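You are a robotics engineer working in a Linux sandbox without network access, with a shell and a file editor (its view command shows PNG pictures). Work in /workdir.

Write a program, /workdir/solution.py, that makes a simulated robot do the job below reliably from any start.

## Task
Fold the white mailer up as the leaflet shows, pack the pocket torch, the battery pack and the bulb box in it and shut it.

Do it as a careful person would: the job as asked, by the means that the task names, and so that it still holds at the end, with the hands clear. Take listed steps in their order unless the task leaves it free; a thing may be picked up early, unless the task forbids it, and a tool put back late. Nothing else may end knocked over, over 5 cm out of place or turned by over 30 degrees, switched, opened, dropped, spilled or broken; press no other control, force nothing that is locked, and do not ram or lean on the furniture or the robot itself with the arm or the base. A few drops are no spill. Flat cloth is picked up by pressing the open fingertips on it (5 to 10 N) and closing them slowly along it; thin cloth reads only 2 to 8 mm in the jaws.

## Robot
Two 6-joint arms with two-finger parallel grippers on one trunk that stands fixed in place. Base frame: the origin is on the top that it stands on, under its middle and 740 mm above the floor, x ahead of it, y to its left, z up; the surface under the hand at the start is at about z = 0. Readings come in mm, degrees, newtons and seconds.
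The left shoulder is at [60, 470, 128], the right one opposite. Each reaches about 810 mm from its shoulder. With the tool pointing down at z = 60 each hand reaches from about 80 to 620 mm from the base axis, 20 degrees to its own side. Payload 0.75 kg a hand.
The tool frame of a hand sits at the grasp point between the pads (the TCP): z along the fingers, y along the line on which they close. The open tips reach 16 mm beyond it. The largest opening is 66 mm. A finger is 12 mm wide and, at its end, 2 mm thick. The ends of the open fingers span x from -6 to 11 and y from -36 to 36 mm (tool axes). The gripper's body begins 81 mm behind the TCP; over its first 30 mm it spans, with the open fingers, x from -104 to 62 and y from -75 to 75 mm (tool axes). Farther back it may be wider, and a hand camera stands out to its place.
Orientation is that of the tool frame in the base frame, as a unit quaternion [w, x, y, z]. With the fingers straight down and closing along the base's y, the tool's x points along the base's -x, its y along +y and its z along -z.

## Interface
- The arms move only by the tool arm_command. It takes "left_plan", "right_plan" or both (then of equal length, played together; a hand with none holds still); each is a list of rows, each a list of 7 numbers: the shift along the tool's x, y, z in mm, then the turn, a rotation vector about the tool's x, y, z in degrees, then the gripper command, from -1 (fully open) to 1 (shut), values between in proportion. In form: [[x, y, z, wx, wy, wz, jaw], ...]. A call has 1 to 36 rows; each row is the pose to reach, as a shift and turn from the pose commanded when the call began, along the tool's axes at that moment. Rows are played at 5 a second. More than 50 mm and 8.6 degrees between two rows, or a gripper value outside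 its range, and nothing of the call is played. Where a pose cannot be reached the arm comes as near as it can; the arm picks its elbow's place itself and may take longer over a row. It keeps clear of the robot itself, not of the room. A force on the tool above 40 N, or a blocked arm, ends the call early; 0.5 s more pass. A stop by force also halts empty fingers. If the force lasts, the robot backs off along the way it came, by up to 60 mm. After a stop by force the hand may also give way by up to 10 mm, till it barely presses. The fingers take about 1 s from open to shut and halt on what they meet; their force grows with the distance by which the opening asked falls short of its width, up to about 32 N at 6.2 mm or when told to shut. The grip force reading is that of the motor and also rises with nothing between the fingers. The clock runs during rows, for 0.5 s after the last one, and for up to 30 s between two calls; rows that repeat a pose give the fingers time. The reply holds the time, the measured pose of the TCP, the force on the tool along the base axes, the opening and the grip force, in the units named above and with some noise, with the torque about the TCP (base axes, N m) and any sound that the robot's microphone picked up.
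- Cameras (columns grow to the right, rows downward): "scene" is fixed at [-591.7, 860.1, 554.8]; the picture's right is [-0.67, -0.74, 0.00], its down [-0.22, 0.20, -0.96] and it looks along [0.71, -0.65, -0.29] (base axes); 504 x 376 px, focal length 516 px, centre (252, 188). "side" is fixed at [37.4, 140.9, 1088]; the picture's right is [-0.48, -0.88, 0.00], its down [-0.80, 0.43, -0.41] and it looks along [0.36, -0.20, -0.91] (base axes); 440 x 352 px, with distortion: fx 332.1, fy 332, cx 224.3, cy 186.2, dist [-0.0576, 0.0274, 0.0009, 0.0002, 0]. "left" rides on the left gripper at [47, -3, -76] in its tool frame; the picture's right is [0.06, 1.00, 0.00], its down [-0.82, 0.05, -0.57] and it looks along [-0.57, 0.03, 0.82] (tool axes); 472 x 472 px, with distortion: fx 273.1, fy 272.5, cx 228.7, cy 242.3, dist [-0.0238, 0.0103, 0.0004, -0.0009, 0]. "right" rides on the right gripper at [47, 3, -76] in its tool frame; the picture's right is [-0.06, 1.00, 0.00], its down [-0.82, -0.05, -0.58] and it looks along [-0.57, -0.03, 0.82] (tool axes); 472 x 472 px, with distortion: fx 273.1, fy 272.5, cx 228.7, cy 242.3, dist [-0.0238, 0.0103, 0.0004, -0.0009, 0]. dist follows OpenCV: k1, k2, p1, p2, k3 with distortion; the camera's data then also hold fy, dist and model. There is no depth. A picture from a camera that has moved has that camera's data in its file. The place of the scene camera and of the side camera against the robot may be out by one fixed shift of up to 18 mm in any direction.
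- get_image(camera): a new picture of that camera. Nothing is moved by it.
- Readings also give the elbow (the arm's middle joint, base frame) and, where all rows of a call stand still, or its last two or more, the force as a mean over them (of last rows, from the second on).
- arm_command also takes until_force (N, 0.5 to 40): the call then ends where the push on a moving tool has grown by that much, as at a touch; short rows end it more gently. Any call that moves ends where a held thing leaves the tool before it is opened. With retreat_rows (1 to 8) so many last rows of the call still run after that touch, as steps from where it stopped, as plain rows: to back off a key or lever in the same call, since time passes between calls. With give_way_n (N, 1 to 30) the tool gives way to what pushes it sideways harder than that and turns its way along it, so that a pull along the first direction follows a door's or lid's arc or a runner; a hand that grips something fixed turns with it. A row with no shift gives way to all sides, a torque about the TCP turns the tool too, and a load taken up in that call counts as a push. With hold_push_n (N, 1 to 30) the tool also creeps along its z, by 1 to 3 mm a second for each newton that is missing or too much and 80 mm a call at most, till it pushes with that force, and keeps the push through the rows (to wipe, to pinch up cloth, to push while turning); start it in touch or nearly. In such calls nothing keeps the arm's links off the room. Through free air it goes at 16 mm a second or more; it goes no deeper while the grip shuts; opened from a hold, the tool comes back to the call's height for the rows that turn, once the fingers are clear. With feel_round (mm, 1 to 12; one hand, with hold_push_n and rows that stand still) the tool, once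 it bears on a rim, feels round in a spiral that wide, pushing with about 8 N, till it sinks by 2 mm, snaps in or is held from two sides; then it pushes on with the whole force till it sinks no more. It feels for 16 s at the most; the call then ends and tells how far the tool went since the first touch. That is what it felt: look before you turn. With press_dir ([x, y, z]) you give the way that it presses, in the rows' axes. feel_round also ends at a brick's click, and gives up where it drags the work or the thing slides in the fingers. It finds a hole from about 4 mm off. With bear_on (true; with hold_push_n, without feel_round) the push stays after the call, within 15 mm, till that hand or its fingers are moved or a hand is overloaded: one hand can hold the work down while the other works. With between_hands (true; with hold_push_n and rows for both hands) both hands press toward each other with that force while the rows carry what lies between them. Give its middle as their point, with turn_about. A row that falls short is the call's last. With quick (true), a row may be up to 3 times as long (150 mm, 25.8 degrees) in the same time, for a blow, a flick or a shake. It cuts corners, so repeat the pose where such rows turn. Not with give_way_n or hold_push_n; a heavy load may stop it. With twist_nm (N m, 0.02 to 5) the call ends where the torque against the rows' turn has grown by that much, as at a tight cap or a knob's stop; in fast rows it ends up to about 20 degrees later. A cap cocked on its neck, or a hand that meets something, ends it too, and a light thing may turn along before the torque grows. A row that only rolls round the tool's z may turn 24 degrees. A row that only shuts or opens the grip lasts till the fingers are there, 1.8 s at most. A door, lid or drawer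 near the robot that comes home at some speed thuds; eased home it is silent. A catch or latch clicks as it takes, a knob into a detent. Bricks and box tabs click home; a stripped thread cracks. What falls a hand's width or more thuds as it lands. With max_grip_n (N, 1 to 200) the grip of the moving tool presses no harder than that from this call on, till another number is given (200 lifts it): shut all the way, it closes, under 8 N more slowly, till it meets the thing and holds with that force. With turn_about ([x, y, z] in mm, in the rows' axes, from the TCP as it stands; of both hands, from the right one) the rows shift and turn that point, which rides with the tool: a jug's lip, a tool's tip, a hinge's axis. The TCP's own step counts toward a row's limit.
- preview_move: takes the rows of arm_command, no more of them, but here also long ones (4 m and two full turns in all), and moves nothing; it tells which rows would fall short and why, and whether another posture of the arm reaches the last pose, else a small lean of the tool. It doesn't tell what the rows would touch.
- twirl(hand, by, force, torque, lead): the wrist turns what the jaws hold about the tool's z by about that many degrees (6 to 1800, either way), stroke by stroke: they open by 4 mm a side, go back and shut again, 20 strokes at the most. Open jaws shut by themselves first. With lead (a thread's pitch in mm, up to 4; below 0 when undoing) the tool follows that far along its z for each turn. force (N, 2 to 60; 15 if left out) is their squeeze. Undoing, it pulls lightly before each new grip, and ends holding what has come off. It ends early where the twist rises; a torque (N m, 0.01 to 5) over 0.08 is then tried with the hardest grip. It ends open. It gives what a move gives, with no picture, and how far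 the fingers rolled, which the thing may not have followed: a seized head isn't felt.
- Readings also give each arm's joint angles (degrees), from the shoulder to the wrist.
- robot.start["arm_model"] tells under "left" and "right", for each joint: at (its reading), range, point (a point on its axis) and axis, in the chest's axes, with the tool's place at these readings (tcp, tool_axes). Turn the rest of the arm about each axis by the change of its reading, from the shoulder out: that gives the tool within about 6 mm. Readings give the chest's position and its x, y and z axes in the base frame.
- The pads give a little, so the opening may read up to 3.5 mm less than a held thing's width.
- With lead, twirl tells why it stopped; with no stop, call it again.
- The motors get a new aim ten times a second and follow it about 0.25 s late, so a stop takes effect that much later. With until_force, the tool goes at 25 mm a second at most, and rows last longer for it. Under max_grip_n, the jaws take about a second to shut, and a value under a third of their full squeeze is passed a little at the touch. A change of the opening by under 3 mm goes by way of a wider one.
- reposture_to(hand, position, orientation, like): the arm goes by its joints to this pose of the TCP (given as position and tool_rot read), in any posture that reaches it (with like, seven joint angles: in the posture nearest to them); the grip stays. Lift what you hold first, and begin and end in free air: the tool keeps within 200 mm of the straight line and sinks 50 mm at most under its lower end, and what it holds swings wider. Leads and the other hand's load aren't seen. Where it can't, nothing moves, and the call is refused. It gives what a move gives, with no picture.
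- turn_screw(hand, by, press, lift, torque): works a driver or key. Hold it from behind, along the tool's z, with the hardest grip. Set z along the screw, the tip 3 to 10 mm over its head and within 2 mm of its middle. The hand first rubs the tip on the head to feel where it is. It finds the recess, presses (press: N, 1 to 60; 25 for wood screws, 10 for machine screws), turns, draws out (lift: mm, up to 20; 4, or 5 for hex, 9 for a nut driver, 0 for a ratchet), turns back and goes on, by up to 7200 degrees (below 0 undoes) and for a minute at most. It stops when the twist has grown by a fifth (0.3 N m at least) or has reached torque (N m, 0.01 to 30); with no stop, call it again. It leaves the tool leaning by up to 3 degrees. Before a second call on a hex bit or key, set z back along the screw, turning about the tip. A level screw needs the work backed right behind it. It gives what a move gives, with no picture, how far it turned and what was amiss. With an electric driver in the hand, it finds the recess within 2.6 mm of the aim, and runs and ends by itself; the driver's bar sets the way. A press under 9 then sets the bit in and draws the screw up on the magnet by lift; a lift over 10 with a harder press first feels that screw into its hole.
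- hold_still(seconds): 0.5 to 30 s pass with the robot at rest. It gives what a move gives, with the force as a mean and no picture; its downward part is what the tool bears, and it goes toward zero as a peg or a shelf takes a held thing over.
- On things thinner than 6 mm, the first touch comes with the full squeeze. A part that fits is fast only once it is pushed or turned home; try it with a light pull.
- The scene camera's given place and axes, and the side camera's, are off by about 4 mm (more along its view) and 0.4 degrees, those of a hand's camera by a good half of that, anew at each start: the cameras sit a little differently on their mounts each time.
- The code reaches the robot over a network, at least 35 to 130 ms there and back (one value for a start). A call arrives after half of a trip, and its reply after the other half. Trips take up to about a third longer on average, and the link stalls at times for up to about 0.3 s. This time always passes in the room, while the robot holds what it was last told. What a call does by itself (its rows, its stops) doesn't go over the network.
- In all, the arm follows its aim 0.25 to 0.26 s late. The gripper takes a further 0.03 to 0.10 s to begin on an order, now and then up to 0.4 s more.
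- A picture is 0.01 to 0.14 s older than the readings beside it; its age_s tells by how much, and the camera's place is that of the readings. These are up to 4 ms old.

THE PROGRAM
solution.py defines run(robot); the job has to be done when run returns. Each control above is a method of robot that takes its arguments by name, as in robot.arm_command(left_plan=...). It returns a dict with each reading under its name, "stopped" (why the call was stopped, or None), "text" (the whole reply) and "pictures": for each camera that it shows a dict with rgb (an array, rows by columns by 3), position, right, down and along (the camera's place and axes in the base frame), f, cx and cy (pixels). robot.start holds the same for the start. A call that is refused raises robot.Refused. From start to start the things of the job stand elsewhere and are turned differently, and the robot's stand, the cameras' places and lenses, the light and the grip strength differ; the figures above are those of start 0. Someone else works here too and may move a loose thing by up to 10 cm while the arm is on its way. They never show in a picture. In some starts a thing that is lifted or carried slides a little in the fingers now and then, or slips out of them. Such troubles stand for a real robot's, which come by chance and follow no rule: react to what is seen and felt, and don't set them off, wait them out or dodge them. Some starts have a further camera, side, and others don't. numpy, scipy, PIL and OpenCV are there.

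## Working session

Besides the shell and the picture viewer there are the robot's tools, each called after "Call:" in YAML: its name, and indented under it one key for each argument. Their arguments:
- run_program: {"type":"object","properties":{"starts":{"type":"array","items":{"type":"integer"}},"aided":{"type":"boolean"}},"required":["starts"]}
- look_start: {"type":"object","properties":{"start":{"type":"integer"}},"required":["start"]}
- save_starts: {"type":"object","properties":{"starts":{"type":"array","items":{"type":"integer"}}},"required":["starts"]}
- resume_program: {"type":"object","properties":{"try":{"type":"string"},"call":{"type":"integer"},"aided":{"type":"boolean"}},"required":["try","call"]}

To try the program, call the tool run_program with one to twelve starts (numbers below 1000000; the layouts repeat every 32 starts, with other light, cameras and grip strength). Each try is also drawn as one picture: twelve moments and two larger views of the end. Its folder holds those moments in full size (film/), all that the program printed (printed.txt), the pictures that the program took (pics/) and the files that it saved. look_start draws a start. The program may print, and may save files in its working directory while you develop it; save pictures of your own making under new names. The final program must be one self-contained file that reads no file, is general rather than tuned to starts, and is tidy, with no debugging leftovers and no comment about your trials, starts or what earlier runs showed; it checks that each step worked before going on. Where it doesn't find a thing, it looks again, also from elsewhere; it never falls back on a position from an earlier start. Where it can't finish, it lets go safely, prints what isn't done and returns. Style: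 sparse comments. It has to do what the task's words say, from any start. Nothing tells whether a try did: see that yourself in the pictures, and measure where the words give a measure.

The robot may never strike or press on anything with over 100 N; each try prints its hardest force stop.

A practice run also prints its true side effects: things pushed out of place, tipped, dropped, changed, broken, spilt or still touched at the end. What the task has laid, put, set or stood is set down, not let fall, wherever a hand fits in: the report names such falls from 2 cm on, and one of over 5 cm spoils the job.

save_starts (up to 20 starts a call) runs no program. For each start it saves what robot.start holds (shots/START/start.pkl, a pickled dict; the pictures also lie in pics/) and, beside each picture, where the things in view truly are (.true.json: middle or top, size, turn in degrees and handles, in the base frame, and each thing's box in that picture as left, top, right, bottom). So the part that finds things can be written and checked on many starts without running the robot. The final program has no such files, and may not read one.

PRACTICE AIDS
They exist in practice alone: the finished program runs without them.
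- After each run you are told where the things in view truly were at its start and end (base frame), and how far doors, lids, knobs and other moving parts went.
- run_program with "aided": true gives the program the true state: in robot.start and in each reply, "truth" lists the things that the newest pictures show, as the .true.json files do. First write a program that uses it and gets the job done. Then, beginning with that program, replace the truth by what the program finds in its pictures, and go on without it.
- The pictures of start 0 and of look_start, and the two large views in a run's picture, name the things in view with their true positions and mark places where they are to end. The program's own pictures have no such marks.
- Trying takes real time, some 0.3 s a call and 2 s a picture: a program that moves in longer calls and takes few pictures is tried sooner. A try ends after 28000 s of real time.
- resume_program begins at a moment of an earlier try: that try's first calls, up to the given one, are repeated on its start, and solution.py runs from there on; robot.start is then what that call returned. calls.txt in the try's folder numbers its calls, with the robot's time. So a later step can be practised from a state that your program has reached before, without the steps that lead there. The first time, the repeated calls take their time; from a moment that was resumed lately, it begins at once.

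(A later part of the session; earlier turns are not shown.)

```bash
cd /workdir; cat src/d_arm.py; cat runs/067_start299/printed.txt; ls runs/067_start299; tail -60 runs/067_start299/calls.txt
```

```text
# ---------------------------------------------------------------- arms

JOINTS = [0, 1, 3, 4, 5, 6]
UPPER_ARM, FOREARM, HAND = np.array([59.55, 0, 300]), 300, 199.7
JOINT_DRAG = np.array([.33, .57, .42, .18, .1, .3])      # degrees that a joint trails its command
JOINT_GIVE = np.array([.55, .152, .147, .9, .45, 0])       # degrees a N m
BODY = np.array([[0, -48, -103, 27], [0, 0, -108, 30], [0, 48, -103, 27], [-42, 0, -110, 26], [-78, 0, -108, 27],
                 [48, 0, -82, 15], [0, 0, -155, 35], [0, 0, -200, 40]], float)
WALL = -600
FINGER = np.array([[4, 1, 11, 6], [3, 3, -2, 11], [1, 6, -22, 18], [0, 8, -52, 26]], float)


class Arm:
    """Joint angles are as read; adding offset to them gives the true posture."""

    def __init__(self, start, name):
        model = start['arm_model'][name]
        self.name, self.limits = name, np.array(model['range'])[JOINTS]
        self.root, self.sense = model['point'][1] + np.round(start['chest position']), np.sign(model['axis'][0][2])
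        self.offset, self.bias, self.way = np.zeros((3, 6))
        self.mount = self.given_mount = inv(read_pose(start, name)) @ camera_pose(start['pictures'][name])
        self.tints = View(start['pictures'][name], np.eye(4)).tint + np.array([-.07, .07])
        self.read(start)
        self.want, self.sent, self.opening, self.press, self.drag = self.q, None, 66, 0, 0
        self.holds, self.load, self.lean, self.grasp, self.ready = None, np.zeros((0, 4)), 0, None, False

    def links(self, q):
        A = rot(EZ * self.sense * q[0])
        B, C = A @ rot(EY * q[1]), A @ rot(EY * (q[1] + q[2]))
        D = C @ rot(EZ * self.sense * q[3])
        R = D @ rot(EY * q[4]) @ rot(EZ * self.sense * q[5])
        elbow = self.root + B @ UPPER_ARM
        wrist = elbow + C[:, 2] * FOREARM
        turn_axes = [self.sense * EZ, A[:, 1], A[:, 1], self.sense * C[:, 2], D[:, 1], self.sense * R[:, 2]]
        return pose(R, wrist + R[:, 2] * HAND), elbow, wrist, turn_axes

    def true_pose(self, q):
        return self.links(q + self.offset)[0]

    def postures(self, T):
        """Both wrist postures for a pose; the arm is straight where it falls short."""
        w = T[:3, 3] - T[:3, 2] * HAND - self.root
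        d, u, lean = norm(w), norm(UPPER_ARM), deg(np.arctan2(UPPER_ARM[0], UPPER_ARM[2]))
        turn = deg(np.arctan2(w[1], w[0]))
        bend = deg(np.arccos(np.clip((d * d - u * u - FOREARM ** 2) / (2 * u * FOREARM), -1, 1)))
        lift = deg(np.arccos(w[2] / d) - np.arctan2(FOREARM * sin(bend), u + FOREARM * cos(bend))) - lean
        W = (rot(EZ * turn) @ rot(EY * (lift + bend + lean))).T @ T[:3, :3]
        a, b, c = deg([np.arctan2(W[1, 2], W[0, 2]), np.arccos(np.clip(W[2, 2], -1, 1)), np.arctan2(W[2, 1], -W[2, 0])])
        s = self.sense
        return [np.array([s * turn, lift, bend + lean, wrap(s * a + k), b * cos(k), wrap(s * c + k)]) for k in (0, 180)]

    def as_read(self, T, near):
        return min(self.postures(T), key=lambda q: np.abs(q - near)[3:].sum())

    def heel(self, q):
        """The bend of the upper arm, which swings backward when the hand comes near."""
        return self.root + UPPER_ARM[2] * np.array([sin(q[1]) * cos(q[0]), self.sense * sin(q[1]) * sin(q[0]), cos(q[1])])

    def room(self, q):
        return min(*(q - self.limits[:, 0]), *(self.limits[:, 1] - q), q[2] - 28, self.heel(q)[1] - WALL - 62)

    def solve(self, T, near):
        q = self.as_read(T, near + self.offset) - self.offset
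        if self.room(q) < 2:
            raise Trouble(f'the {self.name} hand cannot reach {np.round(T[:3, 3])}')
        return q

    def line(self, poses, q, mm, degrees):
        path, A = [q], self.true_pose(q)
        for B in poses:
            n = int(np.ceil(max(1, *np.divide(gap(A, B), (mm, degrees)))))
            for i in range(n):
                path.append(self.solve(blend(A, B, (i + 1) / n), path[-1]))
            A = B

    def read(self, reply):
        self.q = self.as_read(read_pose(reply, self.name), np.array(reply[self.name + '_joint angles'])[JOINTS])
        self.force = np.array(reply.get(self.name + '_mean force', reply[self.name + '_ft_force']))
        self.width = reply[self.name + '_width']

    @property
    def at(self):
        return self.true_pose(self.q)

    @property
    def goal(self):
        return self.true_pose(self.want)

    def command(self, q):
        """The pose to send so that the soft joints come to rest at q, pressing down and dragging as told."""
        T, elbow, wrist, turn_axes = self.links(q)
        step = (T - self.links(self.want)[0])[:2, 3]
        self.way, self.want = np.clip(self.way + (q - self.want) * 10, -1, 1), q
        pivots = [self.root, self.root, elbow, elbow, wrist, wrist]
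        forces = [(1, .3 * self.root + .7 * elbow, 7.85 * EZ), (2, elbow + (wrist - elbow) / 3, 3.14 * EZ),
                  (3, wrist + (elbow - wrist) / 6, 4.02 * EZ), (4, apply(T, [0, 0, -147]), 1.18 * EZ),
                  (5, apply(T, [-10, 0, -95]), 6.87 * EZ),
                  (5, apply(T, [4, 0, 16]), np.r_[self.drag * step / (norm(step) + .1), -1] * self.press)]
        load = [sum(np.cross(at - pivots[i], f / 1000) @ turn_axes[i] for k, at, f in forces if k >= i) for i in range(6)]
        return self.links(q + JOINT_GIVE * load + self.bias + JOINT_DRAG * self.way)[0]

    def spheres(self, q, fingers=None):
        """The hand and the forearm as spheres, with 'all' of the fingers, their 'roots' or none of them."""
        T, elbow, wrist, _ = self.links(q + self.offset)
        finger = FINGER[{'all': 0, 'roots': 2, None: 4}[fingers]:] + [0, self.opening / 2, 0, 0]
        hand = np.r_[BODY, finger, finger * [1, -1, 1, 1], self.load[:None if fingers == 'all' else 0]]
        arm = [[*(wrist + (elbow - wrist) * t), 32 + 24 * t] for t in np.linspace(.2, 1, 5)] + [[*self.heel(q), 48]]
        return np.r_[np.c_[apply(T, hand[:, :3]), hand[:, 3]], arm]


class Rig:
    """Moves both arms and keeps them clear of each other and of what stands about."""

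    def __init__(self, robot):
        self.robot = robot
        self.arms = self.left, self.right = [Arm(robot.start, name) for name in ('left', 'right')]
        self.M, self.angles, self.doubts, self.clicks, self.failures = np.eye(4), {}, [], 0, 0
        self.dice = np.random.default_rng(0)
        self.fixtures = np.array([[0, 0, z, 48 if z < 100 else 35] for z in range(20, 700, 40)]
                                 + [[*a.root[:2], z, r] for a in self.arms for z, r in ((0, 95), (90, 65), (135, 90))], float)

    def other(self, arm):
        return self.right if arm is self.left else self.left

    def bent(self, name):
        return self.angles.get(name, 0)

    def call(self, name, **args):
        reply = getattr(self.robot, name)(**args)
        if 'left_position' in reply:
            for arm in self.arms:
                arm.read(reply)
        self.clicks += ''.join(re.findall('heard:.*', reply.get('text', ''))).count('click')
        return reply

    def card(self, *changes, but=(), wary=0):
        """Spheres on the raised parts of the mailer, as it is and with each change of its creases."""
        keep = np.array([name not in but for name in PANELS])[GRID_PANEL]
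        P = np.concatenate([folded({**self.angles, **change}, GRID_PANEL[keep], GRID_AT[keep])
                            for change in ({}, *changes, *self.doubts)])
        P = np.unique(np.round(P[P[:, 2] > 8] / 6), axis=0) * 6
        return np.c_[apply(self.M, P), 3 + wary * P[:, 2]]

    def clearance(self, arm, path, around, fingers):
        around, out = np.r_[self.fixtures, around], []
        for q in path:
            S = arm.spheres(q, fingers)
            low = (S[:, 2] - S[:, 3])[:None if fingers == 'all' else len(BODY)]
            out.append(min(distance(S, around), low.min() - 14, (S[:, 1] - S[:, 3]).min() - WALL))
        return np.array(out)

    def choose(self, arm, options, around=None, fingers=None, limit=60, costs=None):
        """Of the options (lists of poses), the number of the easiest one and its path in the joints."""
        mate, ranked = self.other(arm), []
        around = mate.spheres(mate.q, 'all') if around is None else around
        for k, poses in enumerate(options):
            for q in arm.postures(poses[0]):
                try:
                    path = arm.line(poses, q - arm.offset, 25, 8)
                except Trouble:
                    continue
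                cost = (np.abs(path[0] - arm.want).sum() / 60 + max(0, np.abs(np.diff(path, axis=0)).max() - 14)
                        + max(0, 10 - min(map(arm.room, path))) + max(0, 14 - np.abs(path[:, 4]).min()))
                cost += (0 if costs is None else costs[k]) + self.dice.uniform(-3, 3) * self.failures
                ranked.append((cost, k, path))
        best = (limit, None, None)
        for cost, k, path in sorted(ranked, key=lambda r: r[0]):
            if cost < best[0]:
                cost += 1.5 * max(0, 20 - self.clearance(arm, path, around, fingers).min())
                best = min(best, (cost, k, path), key=lambda r: r[0])
        if best[1] is None:
            raise Trouble(f'the {arm.name} hand has no way to work at {np.round(options[0][-1][:3, 3])}')
        self.cost = best[0]
        return best[1:]

    def route(self, arm, q, legs):
        """Postures to pass on the way to q, each leg straight in the joints; legs keeps their shortfalls of room."""
        def lifted(near):
            found = [[]]
            for dz, back in itertools.product((50, 110, 180), (0, 80, -80)):
                T = raised(arm.true_pose(near), dz)
                T[:2, 3] += back * unit(arm.root[:2] - T[:2, 3])
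                try:
                    found.append([arm.solve(T, near)])
                except Trouble:
                    pass
            inward = np.eye(6)[0] * -np.sign(arm.root[1]) * arm.sense
            return found + [[near + inward * turn] for turn in (25, 50) if near[0] * inward[0] < 20]

        def shortfall(a, b):
            key = a.tobytes() + b.tobytes()
            if key not in legs:
                t = np.linspace(0, 1, int(np.abs(b - a).max() / 6) + 8)
                clear = self.clearance(arm, a + (b - a) * t[:, None], around, 'all')
                allowed = np.minimum(20, np.minimum(max(clear[0] - 3, -30) + 200 * t * (clear[0] < 20),
                                                    max(clear[-1] - 3, -30) + 200 * (1 - t) * (clear[-1] < 20)))
                legs[key] = max(0, (allowed - clear).max())
            return legs[key]

        mate = self.other(arm)
        best, around = (np.inf, [q]), np.r_[self.card(wary=.06), mate.spheres(mate.q, 'all')]
        for a, b in sorted(itertools.product(lifted(arm.want), lifted(q)), key=lambda ab: len(ab[0] + ab[1])):
            way = [arm.want, *a, *b, q]
            best = min(best, (sum(map(shortfall, way, way[1:])), way[1:]), key=lambda r: r[0])
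            if best[0] == 0:
                break
        return best[1]

    def jump(self, arm, q):
        """Goes to a posture by the joints, and tells whether the robot found a way."""
        before, T = (arm.want, arm.way), arm.command(q)
        x, y, z, w = Rotation.from_matrix(T[:3, :3]).as_quat().tolist()
        try:
            reply = self.call('reposture_to', hand=arm.name, position=T[:3, 3].tolist(), orientation=[w, x, y, z],
                              like=np.insert(q, 2, 0).tolist())
        except self.robot.Refused as refusal:
            self.note(f'REFUSED {refusal} {before[0]} {q}')
            arm.want, arm.way = before
            return False
        if self.let_slip(arm, reply):
            return self.jump(arm, q)
        arm.sent = T
        self.check(reply)
        return True

    def travel(self, arm, q):
        """Goes to a posture in jumps so short that the robot takes them straight in the joints."""
        count = int(np.abs(q - arm.want)[:5].max() / 120) + 1
        return all(self.jump(arm, step) for step in np.linspace(arm.want, q, count + 1)[1:])

    def let_slip(self, arm, reply):
        """Whether the call ended only because a flap that was being pushed slid out of the fingers."""
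        return not arm.holds and 'left the tool' in (reply['stopped'] or '')

    def anchor(self, arm):
        """Makes the commanded pose known again, as rows count from it."""
        if arm.sent is None and not self.jump(arm, arm.q):
            arm.sent = arm.links(arm.q)[0]

    def check(self, reply):
        if reply['stopped'] or 'out of reach' in reply['text'] or 'short by' in reply['text']:
            for arm in self.arms:
                arm.want, arm.sent, arm.press = arm.q, None, 0
            raise Trouble(reply['stopped'] or 'a move fell short')

    def go(self, arm, q, opening=None):
        """Takes the hand through free air to a posture."""
        if opening is not None and opening < arm.opening:
            self.grip(arm, opening)
        legs = {}
        for _ in range(6):
            refused = next((step for step in self.route(arm, q, legs) if not self.travel(arm, step)), None)
            if refused is None:
                break
            legs[arm.want.tobytes() + refused.tobytes()] = 999
        need(refused is None, f'the {arm.name} hand finds no way')
        if opening is not None and opening > arm.opening:
            self.grip(arm, opening)

    def play(self, arm, path, openings=None, **extras):
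        """Takes the arm through the postures, with an opening for each."""
        self.anchor(arm)
        rows, done = [(arm.sent, arm.opening)], 1
        for q, arm.opening in zip(path, openings or [arm.opening] * len(path)):
            A, B = rows[-1][0], arm.command(q)
            n = int(np.ceil(max(1, *np.divide(gap(A, B), (49, 8.4)))))
            rows += [(blend(A, B, (i + 1) / n), arm.opening) for i in range(n)]
        while done < len(rows):
            batch = rows[done:done + 36]
            steps = [(inv(arm.sent) @ T, opening) for T, opening in batch]
            plan = [np.r_[D[:3, 3], rotvec(D[:3, :3]), 1 - w / 33].tolist() for D, w in steps]
            arm.sent = batch[-1][0]
            reply = self.call('arm_command', **{arm.name + '_plan': plan}, **extras)
            if self.let_slip(arm, reply):
                row = re.search(r'row (\d+)', reply['stopped'])
                done += max(1, int(row[1]) - 1) if row else 36
                arm.sent = None
                self.anchor(arm)
            else:
                self.check(reply)
                done += 36
        arm.want = path[-1]

    def move(self, arm, *poses, openings=None, mm=12, degrees=4, rest=0, **extras):
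        path, widths = [arm.want], [arm.opening]
        for T, width in zip(poses, openings or widths * len(poses)):
            leg = list(arm.line([T], path[-1], mm, degrees)[1:])
            path, widths = path + leg, widths + list(np.linspace(widths[-1], width, len(leg) + 1)[1:])
        self.play(arm, path[1:] + path[-1:] * rest, widths[1:] + widths[-1:] * rest, **extras)

    def follow(self, arm, poses, **extras):
        """Takes the hand through the poses, one pose a row."""
        self.play(arm, arm.line(poses, arm.want, 999, 999)[1:], **extras)

    def grip(self, arm, opening, **extras):
        self.play(arm, [arm.want], [opening], **extras)

    def bear(self, arm, force):
        arm.press, arm.drag = force, 0
        self.play(arm, [arm.want])

    def lean_on(self, arm, T, force):
        """Feels for the surface near the pose and presses on it; gives how much higher it lies."""
        for dz in (2.5, 1.2, 0, -1.5):
            self.move(arm, raised(T, dz), mm=6)
            if arm.force[2] > 10:
                break
        higher = min(3, (arm.at - T)[2, 3])
        arm.want = arm.solve(raised(T, higher), arm.want)
        self.bear(arm, force)
        return higher

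    def settle(self, arm, tolerance=1.0):
        for _ in range(2):
            if gap(arm.at, arm.goal)[0] < tolerance:
                break
            error = arm.want - arm.q
            big = np.abs(error) > .06
            arm.bias += error * big * np.where(error * arm.way > 0, 1, .5)
            arm.way = np.where(big, np.sign(error), arm.way)
            self.play(arm, [arm.want] * 2)

    def insist(self, arm, T, most=20):
        """Pushes on till the hand is at the pose in spite of what resists it."""
        more = np.zeros(3)
        for _ in range(2):
            more += (T - arm.at)[:3, 3]
            self.move(arm, pose(None, more * min(1, most / norm(more))) @ T, mm=4, rest=1)

    def picture(self, arm):
        cam = self.call('get_image', camera=arm.name)['pictures'][arm.name]
        q = arm.as_read(camera_pose(cam) @ inv(arm.given_mount), arm.q)
        return View(cam, arm.true_pose(q) @ arm.mount, q, arm.tints)


At packing: the mailer is not where it was
At packing: the right hand has no way to work at [313. -27.  24.]
At packing: the right hand has no way to work at [313. -27.  24.]
At packing: the right hand has no way to work at [313. -27.  24.]
At packing: the right hand has no way to work at [313. -27.  24.]
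Not done: packing, the left wing, the tuck flap, the right wing, the lid, shutting
calls.txt
film
film.png
pics
printed.txt
solution.py
445 756.0 s arm_command
446 758.0 s arm_command
447 759.0 s arm_command
448 760.3 s arm_command
449 762.2 s arm_command
450 764.2 s reposture_to
451 765.6 s arm_command
452 768.0 s reposture_to
453 768.1 s get_image
454 770.1 s arm_command
455 772.0 s reposture_to
456 773.0 s arm_command
457 773.1 s get_image
458 775.5 s arm_command
459 777.0 s arm_command
460 780.0 s arm_command
461 781.0 s arm_command
462 782.4 s arm_command
463 784.1 s reposture_to
464 785.5 s reposture_to
465 786.9 s arm_command
466 787.0 s get_image
467 789.1 s reposture_to
468 791.5 s reposture_to
469 792.5 s arm_command
470 792.6 s get_image
471 794.2 s arm_command
472 795.3 s arm_command
473 796.3 s arm_command
474 797.9 s arm_command
475 799.4 s arm_command
476 800.8 s arm_command
477 802.5 s reposture_to
478 804.5 s reposture_to
479 805.6 s arm_command
480 806.6 s arm_command
481 806.7 s get_image
482 807.8 s arm_command
483 809.4 s arm_command
484 811.1 s arm_command
485 811.9 s arm_command
486 813.1 s arm_command
487 814.0 s arm_command
488 815.3 s arm_command
489 816.1 s arm_command
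490 816.9 s arm_command
491 817.7 s arm_command
492 819.5 s reposture_to
493 820.6 s arm_command
494 821.6 s arm_command
495 823.0 s arm_command
496 824.0 s arm_command
497 825.1 s arm_command
498 827.1 s arm_command
499 828.1 s arm_command
500 829.3 s arm_command
501 830.5 s arm_command
502 832.5 s reposture_to
503 834.1 s reposture_to
504 834.9 s arm_command
```

```bash
cd /workdir; ls runs/067_start299/pics | tail -14; cat src/c_see.py; cat dev/sheet.py; cat rs.sh mk.sh; cat dev/hx.py
```

```text
482_left.json
482_left.png
493_left.json
493_left.png
504_right.json
504_right.png
508_right.json
508_right.png
518_right.json
518_right.png
522_right.json
522_right.png
533_right.json
533_right.png
# ---------------------------------------------------------------- pictures

FINGER_OUTLINE = np.array([[19.8, 14.8, -29.7], [9, .25, 16.2], [-.7, -.35, 15.3], [-20.1, 6.05, -24.2]])
FACE, OUTLINE, FLUTES = range(3)
TORCH, BATTERY, BULB = 'pocket torch', 'battery pack', 'bulb box'
# size, length of the coloured part, 1 or -1 for a light or dark end, test on red and blue against green
ITEMS = {TORCH: ((87, 18, 18), 67, -1, lambda red, blue: (red > .4) & (blue > -.45)),
         BATTERY: ((52, 30, 16), 44, 1, lambda red, blue: (blue - red > .3) & (blue > .06)),
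         BULB: ((45, 26, 16), 45, 0, lambda red, blue: (blue < -.8) & (np.abs(red) < .45))}


def in_sight(eye, angles):
    """Marks that can be seen from the eye: number of the edge point, kind, offset from it and the way across."""
    P, out = folded(angles, EDGE_PANEL, EDGE_AT), folded(angles, EDGE_PANEL, EDGE_OUT, 0)
    up = folded(angles, EDGE_PANEL, np.tile(EZ, (len(P), 1)), 0)
    ray = (P - eye) / norm(P - eye, axis=1)[:, None]
    across = np.cross(ray, np.cross(up, out))
    across *= (np.sign((across * out).sum(1)) / (norm(across, axis=1) + 1e-9))[:, None]
    facing = -(ray * up).sum(1)
    half = CARD / 2 * np.where(EDGE_CUT, np.abs((across * up).sum(1)), 1)[:, None]
    offsets = np.array([np.sign(facing)[:, None] * up * CARD / 2, across * half, 0 * P])
    past = P + across * (half + 2.6) - eye
    ground = eye - past * (eye[2] / np.minimum(past[:, 2], -1e-3))[:, None]
    open_cut = EDGE_CUT & ~hidden(angles, eye, P + offsets[FACE] + out, EDGE_PANEL)
    kind, i = np.nonzero([open_cut & (np.abs(facing) > .15) & (up[:, 2] * facing > .15),
                          (norm(ground, axis=1) < 420) & ~hidden(angles, eye, ground, -1),
                          open_cut & ((ray * out).sum(1) < -.45)])
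    return i, kind, offsets[kind, i], across[i]


class View:
    """A picture with the camera's pose in the base frame."""

    def __init__(self, cam, C, posture=None, tints=(.03, .4)):
        self.cam, self.C, self.posture = cam, C, posture
        rgb = cam['rgb'].astype(np.float32)
        soft = cv2.GaussianBlur(rgb, (0, 0), 1)
        green = gaussian_filter(np.log((rgb[..., 1] + 8) / (rgb[..., 0] + 8)), .8)
        counts, levels = np.histogram(green[soft[..., 1] > np.maximum(60, soft[..., 2])], np.arange(*tints, .01))
        counts = gaussian_filter(counts.astype(float), 1.5)
        peaks = 1 + np.flatnonzero(counts[1:-1] > np.maximum(np.maximum(counts[2:], counts[:-2]), 1200))
        self.tint = levels[peaks[-1]] + .005 if len(peaks) else np.mean(tints)
        self.green = green - self.tint
        self.table = np.clip(1 + self.green / .15, 0, 1)
        light = np.percentile(np.r_[soft[..., 1][self.table > .7], 130], 70)
        block = np.ones((9, 9), np.uint8)
        dark = ((soft.max(2) < .6 * light) & (self.table < .55)).astype(np.uint8)
        self.robot = cv2.dilate(cv2.morphologyEx(dark, cv2.MORPH_OPEN, block), block)
        self.maps = -gaussian_filter(rgb[..., 0], .7) / 60, self.table * 1.3, np.clip(-self.green - .17, 0, .2) * 11
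        self.white = (1 - 2 * self.table) * (self.robot == 0)

    def under(self, image, points):
        """What the image holds where the points are seen, and 0 for those out of sight."""
        P = apply(inv(self.C), points)
        return sample(image, project(self.cam, P), 0, 0) * (P[..., 2] > .55 * norm(P, axis=-1))

    def onto(self, pixels, z):
        cam, eye = self.cam, self.C[:3, 3]
        K = np.array([[cam['f'], 0, cam['cx']], [0, cam.get('fy', cam['f']), cam['cy']], [0, 0, 1]])
        xy = cv2.undistortPoints(pixels.astype(float), K, np.array(cam.get('dist', np.zeros(5))))[:, 0]
        rays = np.c_[xy, np.ones(len(xy))] @ self.C[:3, :3].T
        return eye + rays * (z - eye[2]) / np.minimum(rays[:, 2:], -.05)

    def shadow(self, M, angles, corner, shape, cell):
        """The cells of a grid on the table that the mailer hides."""
        mask, eye = np.zeros(shape, np.float32), self.C[:3, 3]
        for (_, _, outline), T in zip(PANELS.values(), panel_poses(angles).values()):
            rays = apply(M @ T, np.c_[outline, np.full(len(outline), CARD / 2)]) - eye
            cells = ((eye - rays * eye[2] / np.minimum(rays[:, 2:], -10))[:, :2] - corner) / cell
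            cv2.fillPoly(mask, [cells[:, ::-1].round().astype(np.int32)], 1)
        return mask

    def locate(self, angles, near, span, turns):
        """Seeks the mailer's silhouette about a place; gives how well it fits at best, and where."""
        cell, half, best = 5, 320, (-1, near)
        steps = np.arange(-span - half, span + half + 1, cell)
        white = self.under(self.white, grid(near[0, 3] + steps, near[1, 3] + steps)).astype(np.float32)
        for turn in turns:
            M = near @ planar(0, 0, turn)
            mask = self.shadow(M, angles, M[:2, 3] - half, (2 * half // cell + 1,) * 2, cell)
            ring = cv2.dilate(mask, np.ones((11, 11))) - mask
            scores = cv2.matchTemplate(white, mask / max(1, mask.sum()) - ring / max(1, ring.sum()), cv2.TM_CCORR)
            i, k = np.unravel_index(scores.argmax(), scores.shape)
            best = max(best, (scores[i, k] / 2, planar(i * cell - span, k * cell - span, 0) @ M), key=lambda r: r[0])
        return best

    def find(self, name, floor=0):
        """The places of the patches that have an item's colour and size, each with its misfit."""
        (length, width, height), painted, end, colour = ITEMS[name]
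        r, g, b = np.moveaxis(np.log(self.cam['rgb'] + 8.), 2, 0)
        found, eye, z = [], self.C[:3, 3], floor + height / 2
        lettering = np.ones((int(6 * self.cam['f'] / eye[2]) | 1,) * 2)
        mask = cv2.morphologyEx(colour(r - g, b - g).astype(np.uint8), cv2.MORPH_CLOSE, lettering)
        for contour in cv2.findContours(mask, cv2.RETR_EXTERNAL, cv2.CHAIN_APPROX_NONE)[0]:
            hull = cv2.convexHull(contour)
            if cv2.contourArea(contour) < max(30, .75 * cv2.contourArea(hull)):
                continue
            m = cv2.moments(self.onto(hull, z)[:, :2].astype(np.float32))
            centre = np.array([m['m10'] / m['m00'], m['m01'] / m['m00'], z])
            spread, ways = np.linalg.eigh(np.array([[m['mu20'], m['mu11']], [m['mu11'], m['mu02']]]) / m['m00'])
            ray, along = centre - eye, np.r_[ways[:, 1], 0]
            size = np.sqrt(12 * np.abs(spread)) + norm(ray) / self.cam['f']
            sides = .6 * height * np.abs(ray[:2] @ ways) / -ray[2]
            misfit = norm((size - sides) / (width, painted) - 1)
            ends = self.under(.7 * end * g - self.table, centre + np.outer([1, -1], along) * length / 2)
            along *= 1 if ends[0] >= ends[1] else -1
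            if misfit < .3 and -ray[2] > .5 * norm(ray):
                found.append((misfit, pose(axes(EZ, np.cross(EZ, along)), centre + along * (length - painted) / 2)))
        return found

    def edges(self, C, angles, reach):
        """Seeks each mark across its edge; gives point, kind, way across, place found and whether it is clear."""
        i, kind, offset, across = in_sight(C[:3, 3], angles)
        P = folded(angles, EDGE_PANEL[i], EDGE_AT[i])
        base, uv, ahead = (project(self.cam, apply(inv(C), P + d)) for d in (0, offset, offset + across))
        n = (ahead - uv) / (norm(ahead - uv, axis=1)[:, None] + 1e-9)
        ok = (apply(inv(C), P)[:, 2] > 20) & (sample(self.robot, uv, 0, 1) == 0)
        i, kind, base, uv, n = (a[ok] for a in (i, kind, base, uv, n))
        s = np.arange(-reach - 3.5, reach + 3.51, .5)
        line, beside = uv[:, None] + n[:, None] * s[:, None], n[:, None, ::-1] * [1.5, -1.5]
        profile = np.zeros(line.shape[:2])
        for k, image in enumerate(self.maps):
            profile[kind == k] = np.mean([sample(image, (line + d * beside)[kind == k]) for d in (-1, 0, 1)], 0)

        def at(d):
            return profile[:, 7 + d:len(s) - 7 + d]

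        ridge = (at(-2) + at(0) + at(2)) / 3 - (at(-7) + at(7)) / 2
        score = np.choose(kind[:, None], [at(2) - at(-2), (at(2) + at(4) - at(-2) - at(-4)) / 2, ridge])
        score *= sample(self.robot, line, 0, 1)[:, 7:-7] == 0
        s = s[7:-7]
        j = ((np.minimum(score, 1) + .2 * score) * (1 - .5 * (s / reach) ** 2)).argmax(1).clip(1, len(s) - 2)
        a, b, c = (score[np.arange(len(j)), j + k] for k in (-1, 0, 1))
        found = s[j] + .5 * np.clip((a - c) / (2 * (a - 2 * b + c) - 1e-6), -1, 1)
        return i, kind, n, (base * n).sum(1) + found, (b > .37) & (a > 0) & (c > 0)


class Fit:
    """Fits the mailer's place, the free creases (name: spread in degrees) and small camera errors to a view."""

    def __init__(self, view, M, angles, free=(), slide=(8, 8, 3), camera=(.8, .25), reaches=(16, 10, 6, 4, 3)):
        self.view, free = view, dict(free)
        spread = np.r_[slide, list(free.values()), np.repeat(camera, 3)]
        x = np.zeros(len(spread))

        def state(x):
            v = x * spread
            place = M @ planar(*v[:3])
            bent = {**angles, **{name: angles.get(name, 0) + d for name, d in zip(free, v[3:])}}
            return place, bent, nudge(inv(place) @ view.C, v[-6:])

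        def errors(x):
            _, bent, C = state(x)
            return (project(view.cam, apply(inv(C), folded(bent, EDGE_PANEL[i], EDGE_AT[i]))) * n).sum(1) - target

        for reach in reaches:
            _, bent, C = state(x)
            i, kind, n, target, clear = view.edges(C, bent, reach)
            for _ in range(3):
                r = errors(x)
                J = np.stack([(errors(x + 1e-3 * e) - r) * 1e3 for e in np.eye(len(x))], 1)
                weight = clear / (1 + (4 * r / reach) ** 2) * (2 / reach) ** 2 * np.where(kind == FACE, 1, .5)
                A = J.T @ (J * weight[:, None]) + np.eye(len(x))
                x = x - np.linalg.solve(A, J.T @ (weight * r) + x)
        self.M, self.angles, self.camera = state(x)
        self.covariance = np.linalg.inv(A) * np.outer(spread, spread)
        matched, sure = clear & (np.abs(errors(x)) < 1.6), kind == OUTLINE
        self.matched, self.share = matched.sum(), (matched & sure).sum() / max(1, sure.sum())
        P = apply(inv(self.camera), folded(self.angles, GRID_PANEL[:FACES], GRID_AT[:FACES]))
        under = view.under(view.white, apply(view.C, P))
        self.bare = (under < -.4).sum() / max(40, (under != 0).sum())
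        uv = project(view.cam, apply(inv(self.camera), folded(self.angles, EDGE_PANEL[i], EDGE_AT[i])))
        self.stray = (sample(view.white, (uv + 9 * n)[sure], 0, 0) > .3).sum() / max(1, sure.sum())
        self.score = (self.matched - ((kind != FACE) & ~matched).sum() / 3) * (1 - 2 * self.bare)
        self.good = self.matched > 30 and self.share > .45 and self.bare < .12
        self.wrong = self.bare > .2 or (self.share < .25 and self.matched < 30 < sure.sum())


def camera_shift(views, mount):
    """How far a hand's camera sits from its given place, from the outlines of the open fingers."""
    points, ways = [], []
    for side in (-1, 1):
        f = (FINGER_OUTLINE + [0, 33, 0]) * [1, side, 1]
        for k, parts in enumerate((np.linspace(.3, .93, 8), (.3, .5, .7), np.linspace(.07, .9, 8))):
            points += [f[k] + (f[k + 1] - f[k]) * t for t in parts]
            ways += [unit(f[k + 1] - f[k]) * side] * len(parts)
    points, shift = np.array(points), np.zeros(3)
    image = gaussian_filter(np.max([w.cam['rgb'][..., 1] for w in views], 0).astype(np.float32), .7)

    def pixels(P):
        return project(views[0].cam, apply(inv(mount), P))

    for reach in (22, 14, 8, 4, 3):
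        uv = pixels(points - shift)
        t = pixels(points + ways - shift) - uv
        n = t[:, ::-1] * [-1, 1] / norm(t, axis=1)[:, None]
        s = np.arange(-reach - 1, reach + 1.01, .25)
        profile = sample(image, uv[:, None] + n[:, None] * s[:, None])
        step = (profile[:, 8:] - profile[:, :-8]) * np.sign(np.median(profile[:, -1] - profile[:, 0]))
        step *= np.minimum(profile[:, 8:], profile[:, :-8]) < 110
        target, clear = (uv * n).sum(1) + s[4:-4][step.argmax(1)], step.max(1) > 20
        shift = least_squares(lambda d: np.r_[((pixels(points - d) * n).sum(1) - target) * clear, d / 2.5],
                              shift, loss='cauchy', f_scale=reach / 5).x
    return shift


import sys
from hx import *
cv2.imwrite('/workdir/pics/a.png',np.zeros((8,8,3),np.uint8))
run=sorted(glob.glob('/workdir/runs/'+sys.argv[1]+'*'))[0]; L=pickle.load(open(run+'/log.pkl','rb'))
E=[e for e in L if e['name']=='get_image']
sel=eval('E'+sys.argv[2]) if sys.argv[2][0]=='[' else [e for e in E if str(e['n']) in sys.argv[2].split(',')]
w=int(sys.argv[3]) if len(sys.argv)>3 else 400; nc=int(sys.argv[4]) if len(sys.argv)>4 else 4
ims=[]
for e in sel:
    name=e['args']['camera']; cam=e['r']['pictures'][name]; im=cam['rgb']
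    if name in('left','right'): im=im[::-1,::-1]
    elif e['M'] is not None:
        c=apply(inv(camera_pose(cam)),apply(e['M'],[0,20,60])); u=project(cam,c); r=int(cam['f']*float(os.environ.get('R',240))/c[2]); im=cv2.getRectSubPix(np.ascontiguousarray(im),(2*r,2*r),tuple(map(float,u)))
    im=cv2.resize(im,(w,w),interpolation=cv2.INTER_CUBIC); cv2.putText(im,f"{e['n']} {name[:2]} {e['tag']}",(4,16),0,.5,(255,0,0),1); ims.append(im)
while len(ims)%nc: ims.append(ims[0]*0)
cv2.imwrite('/workdir/pics/a.png',np.vstack([np.hstack(ims[i:i+nc]) for i in range(0,len(ims),nc)])[...,::-1])
#!/bin/bash
# rs.sh run call [last step]
echo "{\"run\":\"$1\",\"call\":$2,\"last\":${3:-99}}" > /workdir/dev/res.json; /workdir/mk.sh res
#!/bin/bash
cat > /workdir/solution.py <<EOF
import sys; sys.path.insert(0,'/workdir/dev'); sys.dont_write_bytecode=True
from $1 import run
EOF
from sol import *
import pickle,glob,time,os
np.set_printoptions(suppress=True,precision=1,linewidth=250)
NM={'front wall':'front','back wall':'back','lid':'lid','tuck flap':'tuck'}
for a,t in (('left','-'),('right','+')):
    NM.update({f'{a} back ear':'back ear'+t,f'{a} front ear':'front ear'+t,f'{a} lid wing':'wing'+t,f'{a} outer wall':'outer'+t,f'{a} wall top':'rim'+t,f'{a} inner wall':'inner'+t})
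def SH(n): return n.replace('back ear','be').replace('front ear','fe').replace('outer','o').replace('inner','i').replace('rim','r').replace('wing','w')
def S(v): return '('+','.join(str(int(round(x))) for x in v)+')'
def out(*a):
    with open('dbg.txt','a') as f: print(*a,file=f)
def truth(r,name='white mailer'):
    t=[t for t in r.get('truth',[]) if t['name']==name]; return t[0] if t else None
def tangles(r): return {NM[t['name'][13:]]:t['now'] for t in r.get('truth',[]) if t['name'][13:] in NM}
def tpose(r,name='white mailer'):
    m=truth(r,name); return planar(*m['centre'][:2],m['yaw']) if m else None
class Dev(Job):
    def __init__(s,robot):
        s.log=[]; s.n=0; s.ta={}; s.shown={}; s.last=None; s.tag=''; s.ti={}; s.clock=0; s.marks=True; super().__init__(robot)
    def call(s,name,**k):
        r=super().call(name,**k); s.n+=1; s.ta.update(tangles(r)); s.clock=r.get('clock',s.clock)
        s.ti.update({t['name']:t for t in r.get('truth',[]) if t['name'] in ITEMS})
        if 'hand' in k: s.last=k['hand']
        for h in ('left','right'):
            if h+'_plan' in k: s.last=h
        s.log.append(dict(n=s.n,name=name,args=k if name!='arm_command' else None,r=r,M=s.M,ang=dict(s.angles),ta=dict(s.ta),tag=s.tag,arms={a.name:dict(q=a.q,want=a.want,off=a.offset,X=a.mount,X0=a.given_mount,T=a.at,width=a.width) for a in s.arms}))
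        t=r.get('text','')
        snd=[l for l in t.split('\n') if any(w in l for w in ('sound','heard','click','thud','short by','out of reach'))]
        if r.get('stopped') or snd: out(f'  {s.n} !!',r.get('stopped') or '',*[l[:150] for l in snd])
        return r
    def note(s,what):
        s.tag=what.strip('#')
        if what.endswith('#'): s.call('get_image',camera=getattr(s,'cam','scene'))
        r=s.log[-1]['r'] if s.log else {}; o=f'{s.n:3d} {s.tag}:'
        if getattr(s,'quiet',None) and what.startswith(s.quiet): return
        for k,v in sorted(s.ta.items()):
            if abs(v-s.shown.get(k,0))>1.5: o+=f' {SH(k)}={v:.0f}'; s.shown[k]=v
        m=truth(r)
        if m and s.M is not None: o+=f" M{S([*apply(inv(s.M),m['centre'])[:2],wrap(m['yaw']-yaw_of(s.M))])}"+(f" t{m['tilt']}" if m['tilt'] else '')
        if s.last and s.M is not None and not what.startswith(('look','work','view','cal')):
            a=getattr(s,s.last); I=inv(s.M); o+=f' {a.name[0]}{S(apply(I@a.at,[4,0,16]))} e{S(I[:3,:3]@(a.at-a.goal)[:3,3])} F{S(I[:3,:3]@a.force)}'
        if what.startswith(('pris','pinch')): o+=f" g{r.get(s.last+'_gripper_force')}"
        if what.startswith('item'):
            nm=what[5:]; P=s.items.get(nm); t=s.ti.get(nm)
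            o=f'{s.n:3d} {s.tag}: '+('none' if P is None else f'{S(P[:2,3])}'+(f" err{S([*apply(inv(P),t['centre'])[:2],wrap(t['yaw']-yaw_of(P))])}" if t else ''))
        if what.startswith(('put','down')):
            o+=' '+' '.join(f"{k[:3]}{S([*apply(inv(s.M),t['centre']),wrap(t['yaw']-yaw_of(s.M)),t['tilt']])}" for k,t in s.ti.items())
        if what.startswith('STEP'):
            s.step=[n for n,_ in Job.steps(s)].index(what[5:])
            o+=f' clock {s.clock:.0f}'
            if s.marks and s.n: s.mark(str(s.n))
        out(o)
    def mark(s,name):
        robot,log=s.robot,s.log; s.robot=None; s.log=[]; pickle.dump(s,open(f'mark_{name}.pkl','wb')); s.robot,s.log=robot,log
    def choose(s,arm,options,around=None,fingers=None,limit=60,costs=None):
        s.cost=99
        try: return super().choose(arm,options,around,fingers,limit,costs)
        finally:
            if s.cost>float(os.environ.get('WHY',999)):
                m=s.other(arm); A=np.r_[s.fixtures,m.spheres(m.q,'all') if around is None else around]; I=inv(s.M); rows=[]
                for k,poses in enumerate(options):
                    for q in arm.postures(poses[0]):
                        try: p=arm.line(poses,q-arm.offset,25,8)
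                        except Trouble as e: rows.append((999,f'      {k} {e} q{S(q)}')); continue
                        c=s.clearance(arm,p,A,fingers); i=c.argmin(); P=arm.spheres(p[i],fingers); D=cdist(P[:,:3],A[:,:3])-P[:,3:]-A[:,3]; a,b=np.unravel_index(D.argmin(),D.shape)
                        f=np.abs(np.diff(p,axis=0)).max(); ro=min(map(arm.room,p)); q5=np.abs(p[:,4]).min()
                        rows.append((max(0,f-14)+max(0,10-ro)+max(0,14-q5)+1.5*max(0,20-c.min()),f'      {k} fast {f:.0f} room {ro:.0f} q5 {q5:.0f} clear {c.min():.0f} at {i}/{len(p)} sph{a} {D.min():.0f} vs {S(apply(I,A[b,:3]))} q{S(p[0])}'))
                for r in sorted(rows)[:int(os.environ.get('TOP',3))]: out(r[1])
    def steps(s): return Job.steps(s)[getattr(s,'first',0):getattr(s,'lastt',99)+1]
    def sync(s): s.angles.update(s.ta)
    def save(s):
        for e in s.log:
            if e['name']!='get_image': e['r']={k:v for k,v in e['r'].items() if k!='pictures'}
        pickle.dump(s.log,open('log.pkl','wb'))
def restore(robot,run,name):
    j=pickle.load(open(glob.glob(f'/workdir/runs/{run}*/mark_{name}.pkl')[0],'rb')); j.robot=robot; j.clicks=0
    j.call('hold_still',seconds=.5)
    for a in j.arms: a.sent=None; a.press=getattr(a,'press',0)
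    return j
```

View /workdir/runs/067_start299/film.png

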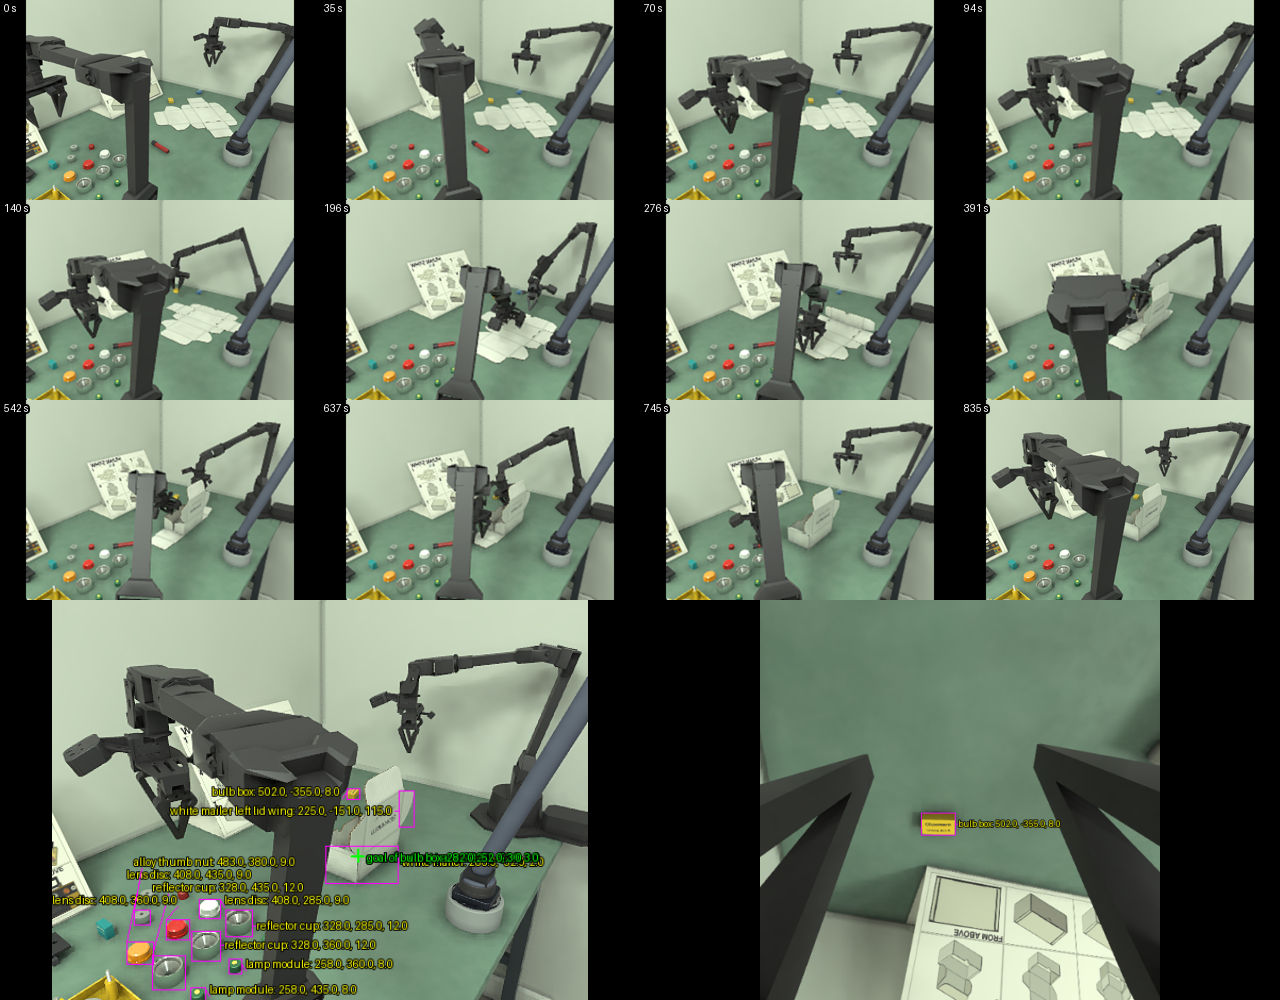

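```bash
cd /workdir; python3 -c "
import cv2,numpy as np
ims=[cv2.imread(f'runs/067_start299/pics/{n}.png') for n in ['493_left','504_right','508_right','518_right','522_right','533_right']]
cv2.imwrite('pics/a.png',np.vstack([np.hstack(ims[:3]),np.hstack(ims[3:])]))"; cat runs/067_start299/pics/533_right.json; cat dev/res.py dev/full.py dev/dry.sh dev/sum.sh; cat dev/build.py
```

```text
{"position": [277.7, -32.3, 196.2], "right": [0.0858, 0.9956, -0.0373], "down": [0.8721, -0.0569, 0.4861], "along": [0.4819, -0.0741, -0.8731], "f": 273.1, "cx": 228.7, "cy": 242.3, "fy": 272.5, "dist": [-0.0238, 0.0103, 0.0004, -0.0009, 0], "model": "radial", "age_s": 0.138}from hx import *
import traceback,json
def run(robot):
    c=json.load(open('/workdir/dev/res.json')); j=restore(robot,c['run'],c['call']); j.marks=True
    try:
        if c.get('code'): exec(c['code'])
        else: j.first=j.step; j.lastt=c['last']; j.do()
    except Exception: out(traceback.format_exc()); raise
    finally: j.save()
from hx import *
import traceback
def run(robot):
    j=Dev(robot)
    try: j.do()
    except Exception: out(traceback.format_exc()); raise
    finally: j.save()
#!/bin/bash
cd /workdir/dev; export OMP_NUM_THREADS=1 OPENBLAS_NUM_THREADS=1
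M='look,over,front done,raised,dwelt,back done,ear,prised,rim,rolled,turn,side done,shut ,wing,tuck,propped,seized,carried,gripped,down,put,STEP the,STEP sh,STEP fi,view leaf'
timeout 570 python3 fk.py "$1" "$M" > /tmp/d0.txt 2>&1 & timeout 570 python3 fk.py "$2" "$M" > /tmp/d1.txt 2>&1; wait; cat /tmp/d0.txt /tmp/d1.txt > /tmp/d.txt
awk '/^start/{print $2": "s" t"$4; s=""} /STEP lay/{on=1} /^start|STEP pack/{on=0} on&&/item/{s=s" "substr($3,1,3)$5} on&&/slid/{s=s" slid"} /cost/{c=$0; sub(/.*cost /,"",c); if (c+0>'${1:-20}') s=s" COST"c$1} /TROUBLE|close|Error|CAL/{s=s" "$0}' /tmp/d.txt | cut -c1-220
import glob,re
def source(): return ''.join(open(f).read() for f in sorted(glob.glob('/workdir/src/?_*.py')))
def tidy():
    s=source().replace('    def note(self, what):\n        pass\n\n','')
    s=''.join(l for l in s.splitlines(True) if not re.match(r'\s*(self\.note\(|self\.cost = )',l))
    s=re.sub(r'\n{4,}','\n\n\n',s)
    assert 'note(' not in s and 'self.cost' not in s
    compile(s,'s','exec'); return s
if __name__=='__main__': open('/workdir/solution.py','w').write(tidy())
```

View /workdir/pics/a.png

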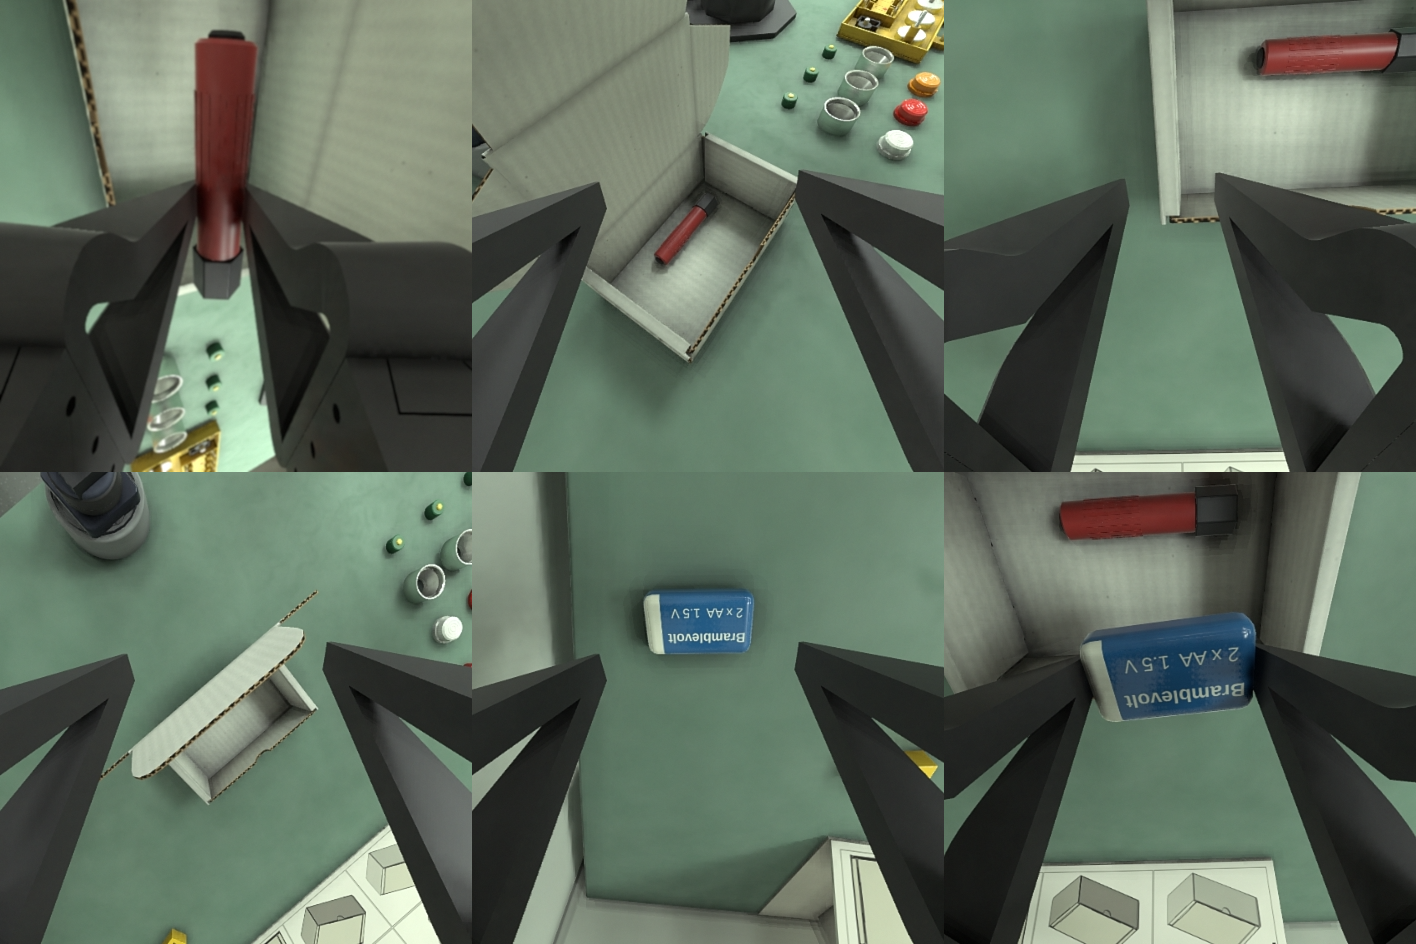

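```bash
cd /workdir; ls runs/067_start296/film; python3 -c "
import cv2,numpy as np,glob
ims=[]
for s in [289,291,292,294,296,297,298,300,318]:
    f=sorted(glob.glob(f'runs/067_start{s}/pics/*_right.png'),key=lambda p:int(p.split('/')[-1].split('_')[0]))[-1]
    im=cv2.imread(f)[::-1,::-1][90:390,86:386].copy(); im=cv2.resize(im,(420,420),interpolation=cv2.INTER_CUBIC); cv2.putText(im,str(s),(5,20),0,.7,(0,0,255),2); ims.append(im)
cv2.imwrite('pics/a.png',np.vstack([np.hstack(ims[i:i+3]) for i in (0,3,6)]))"
```

```text
00_0s.png
01_36s.png
02_80s.png
03_119s.png
04_166s.png
05_240s.png
06_387s.png
07_536s.png
08_664s.png
09_779s.png
10_959s.png
11_1090s.png
```

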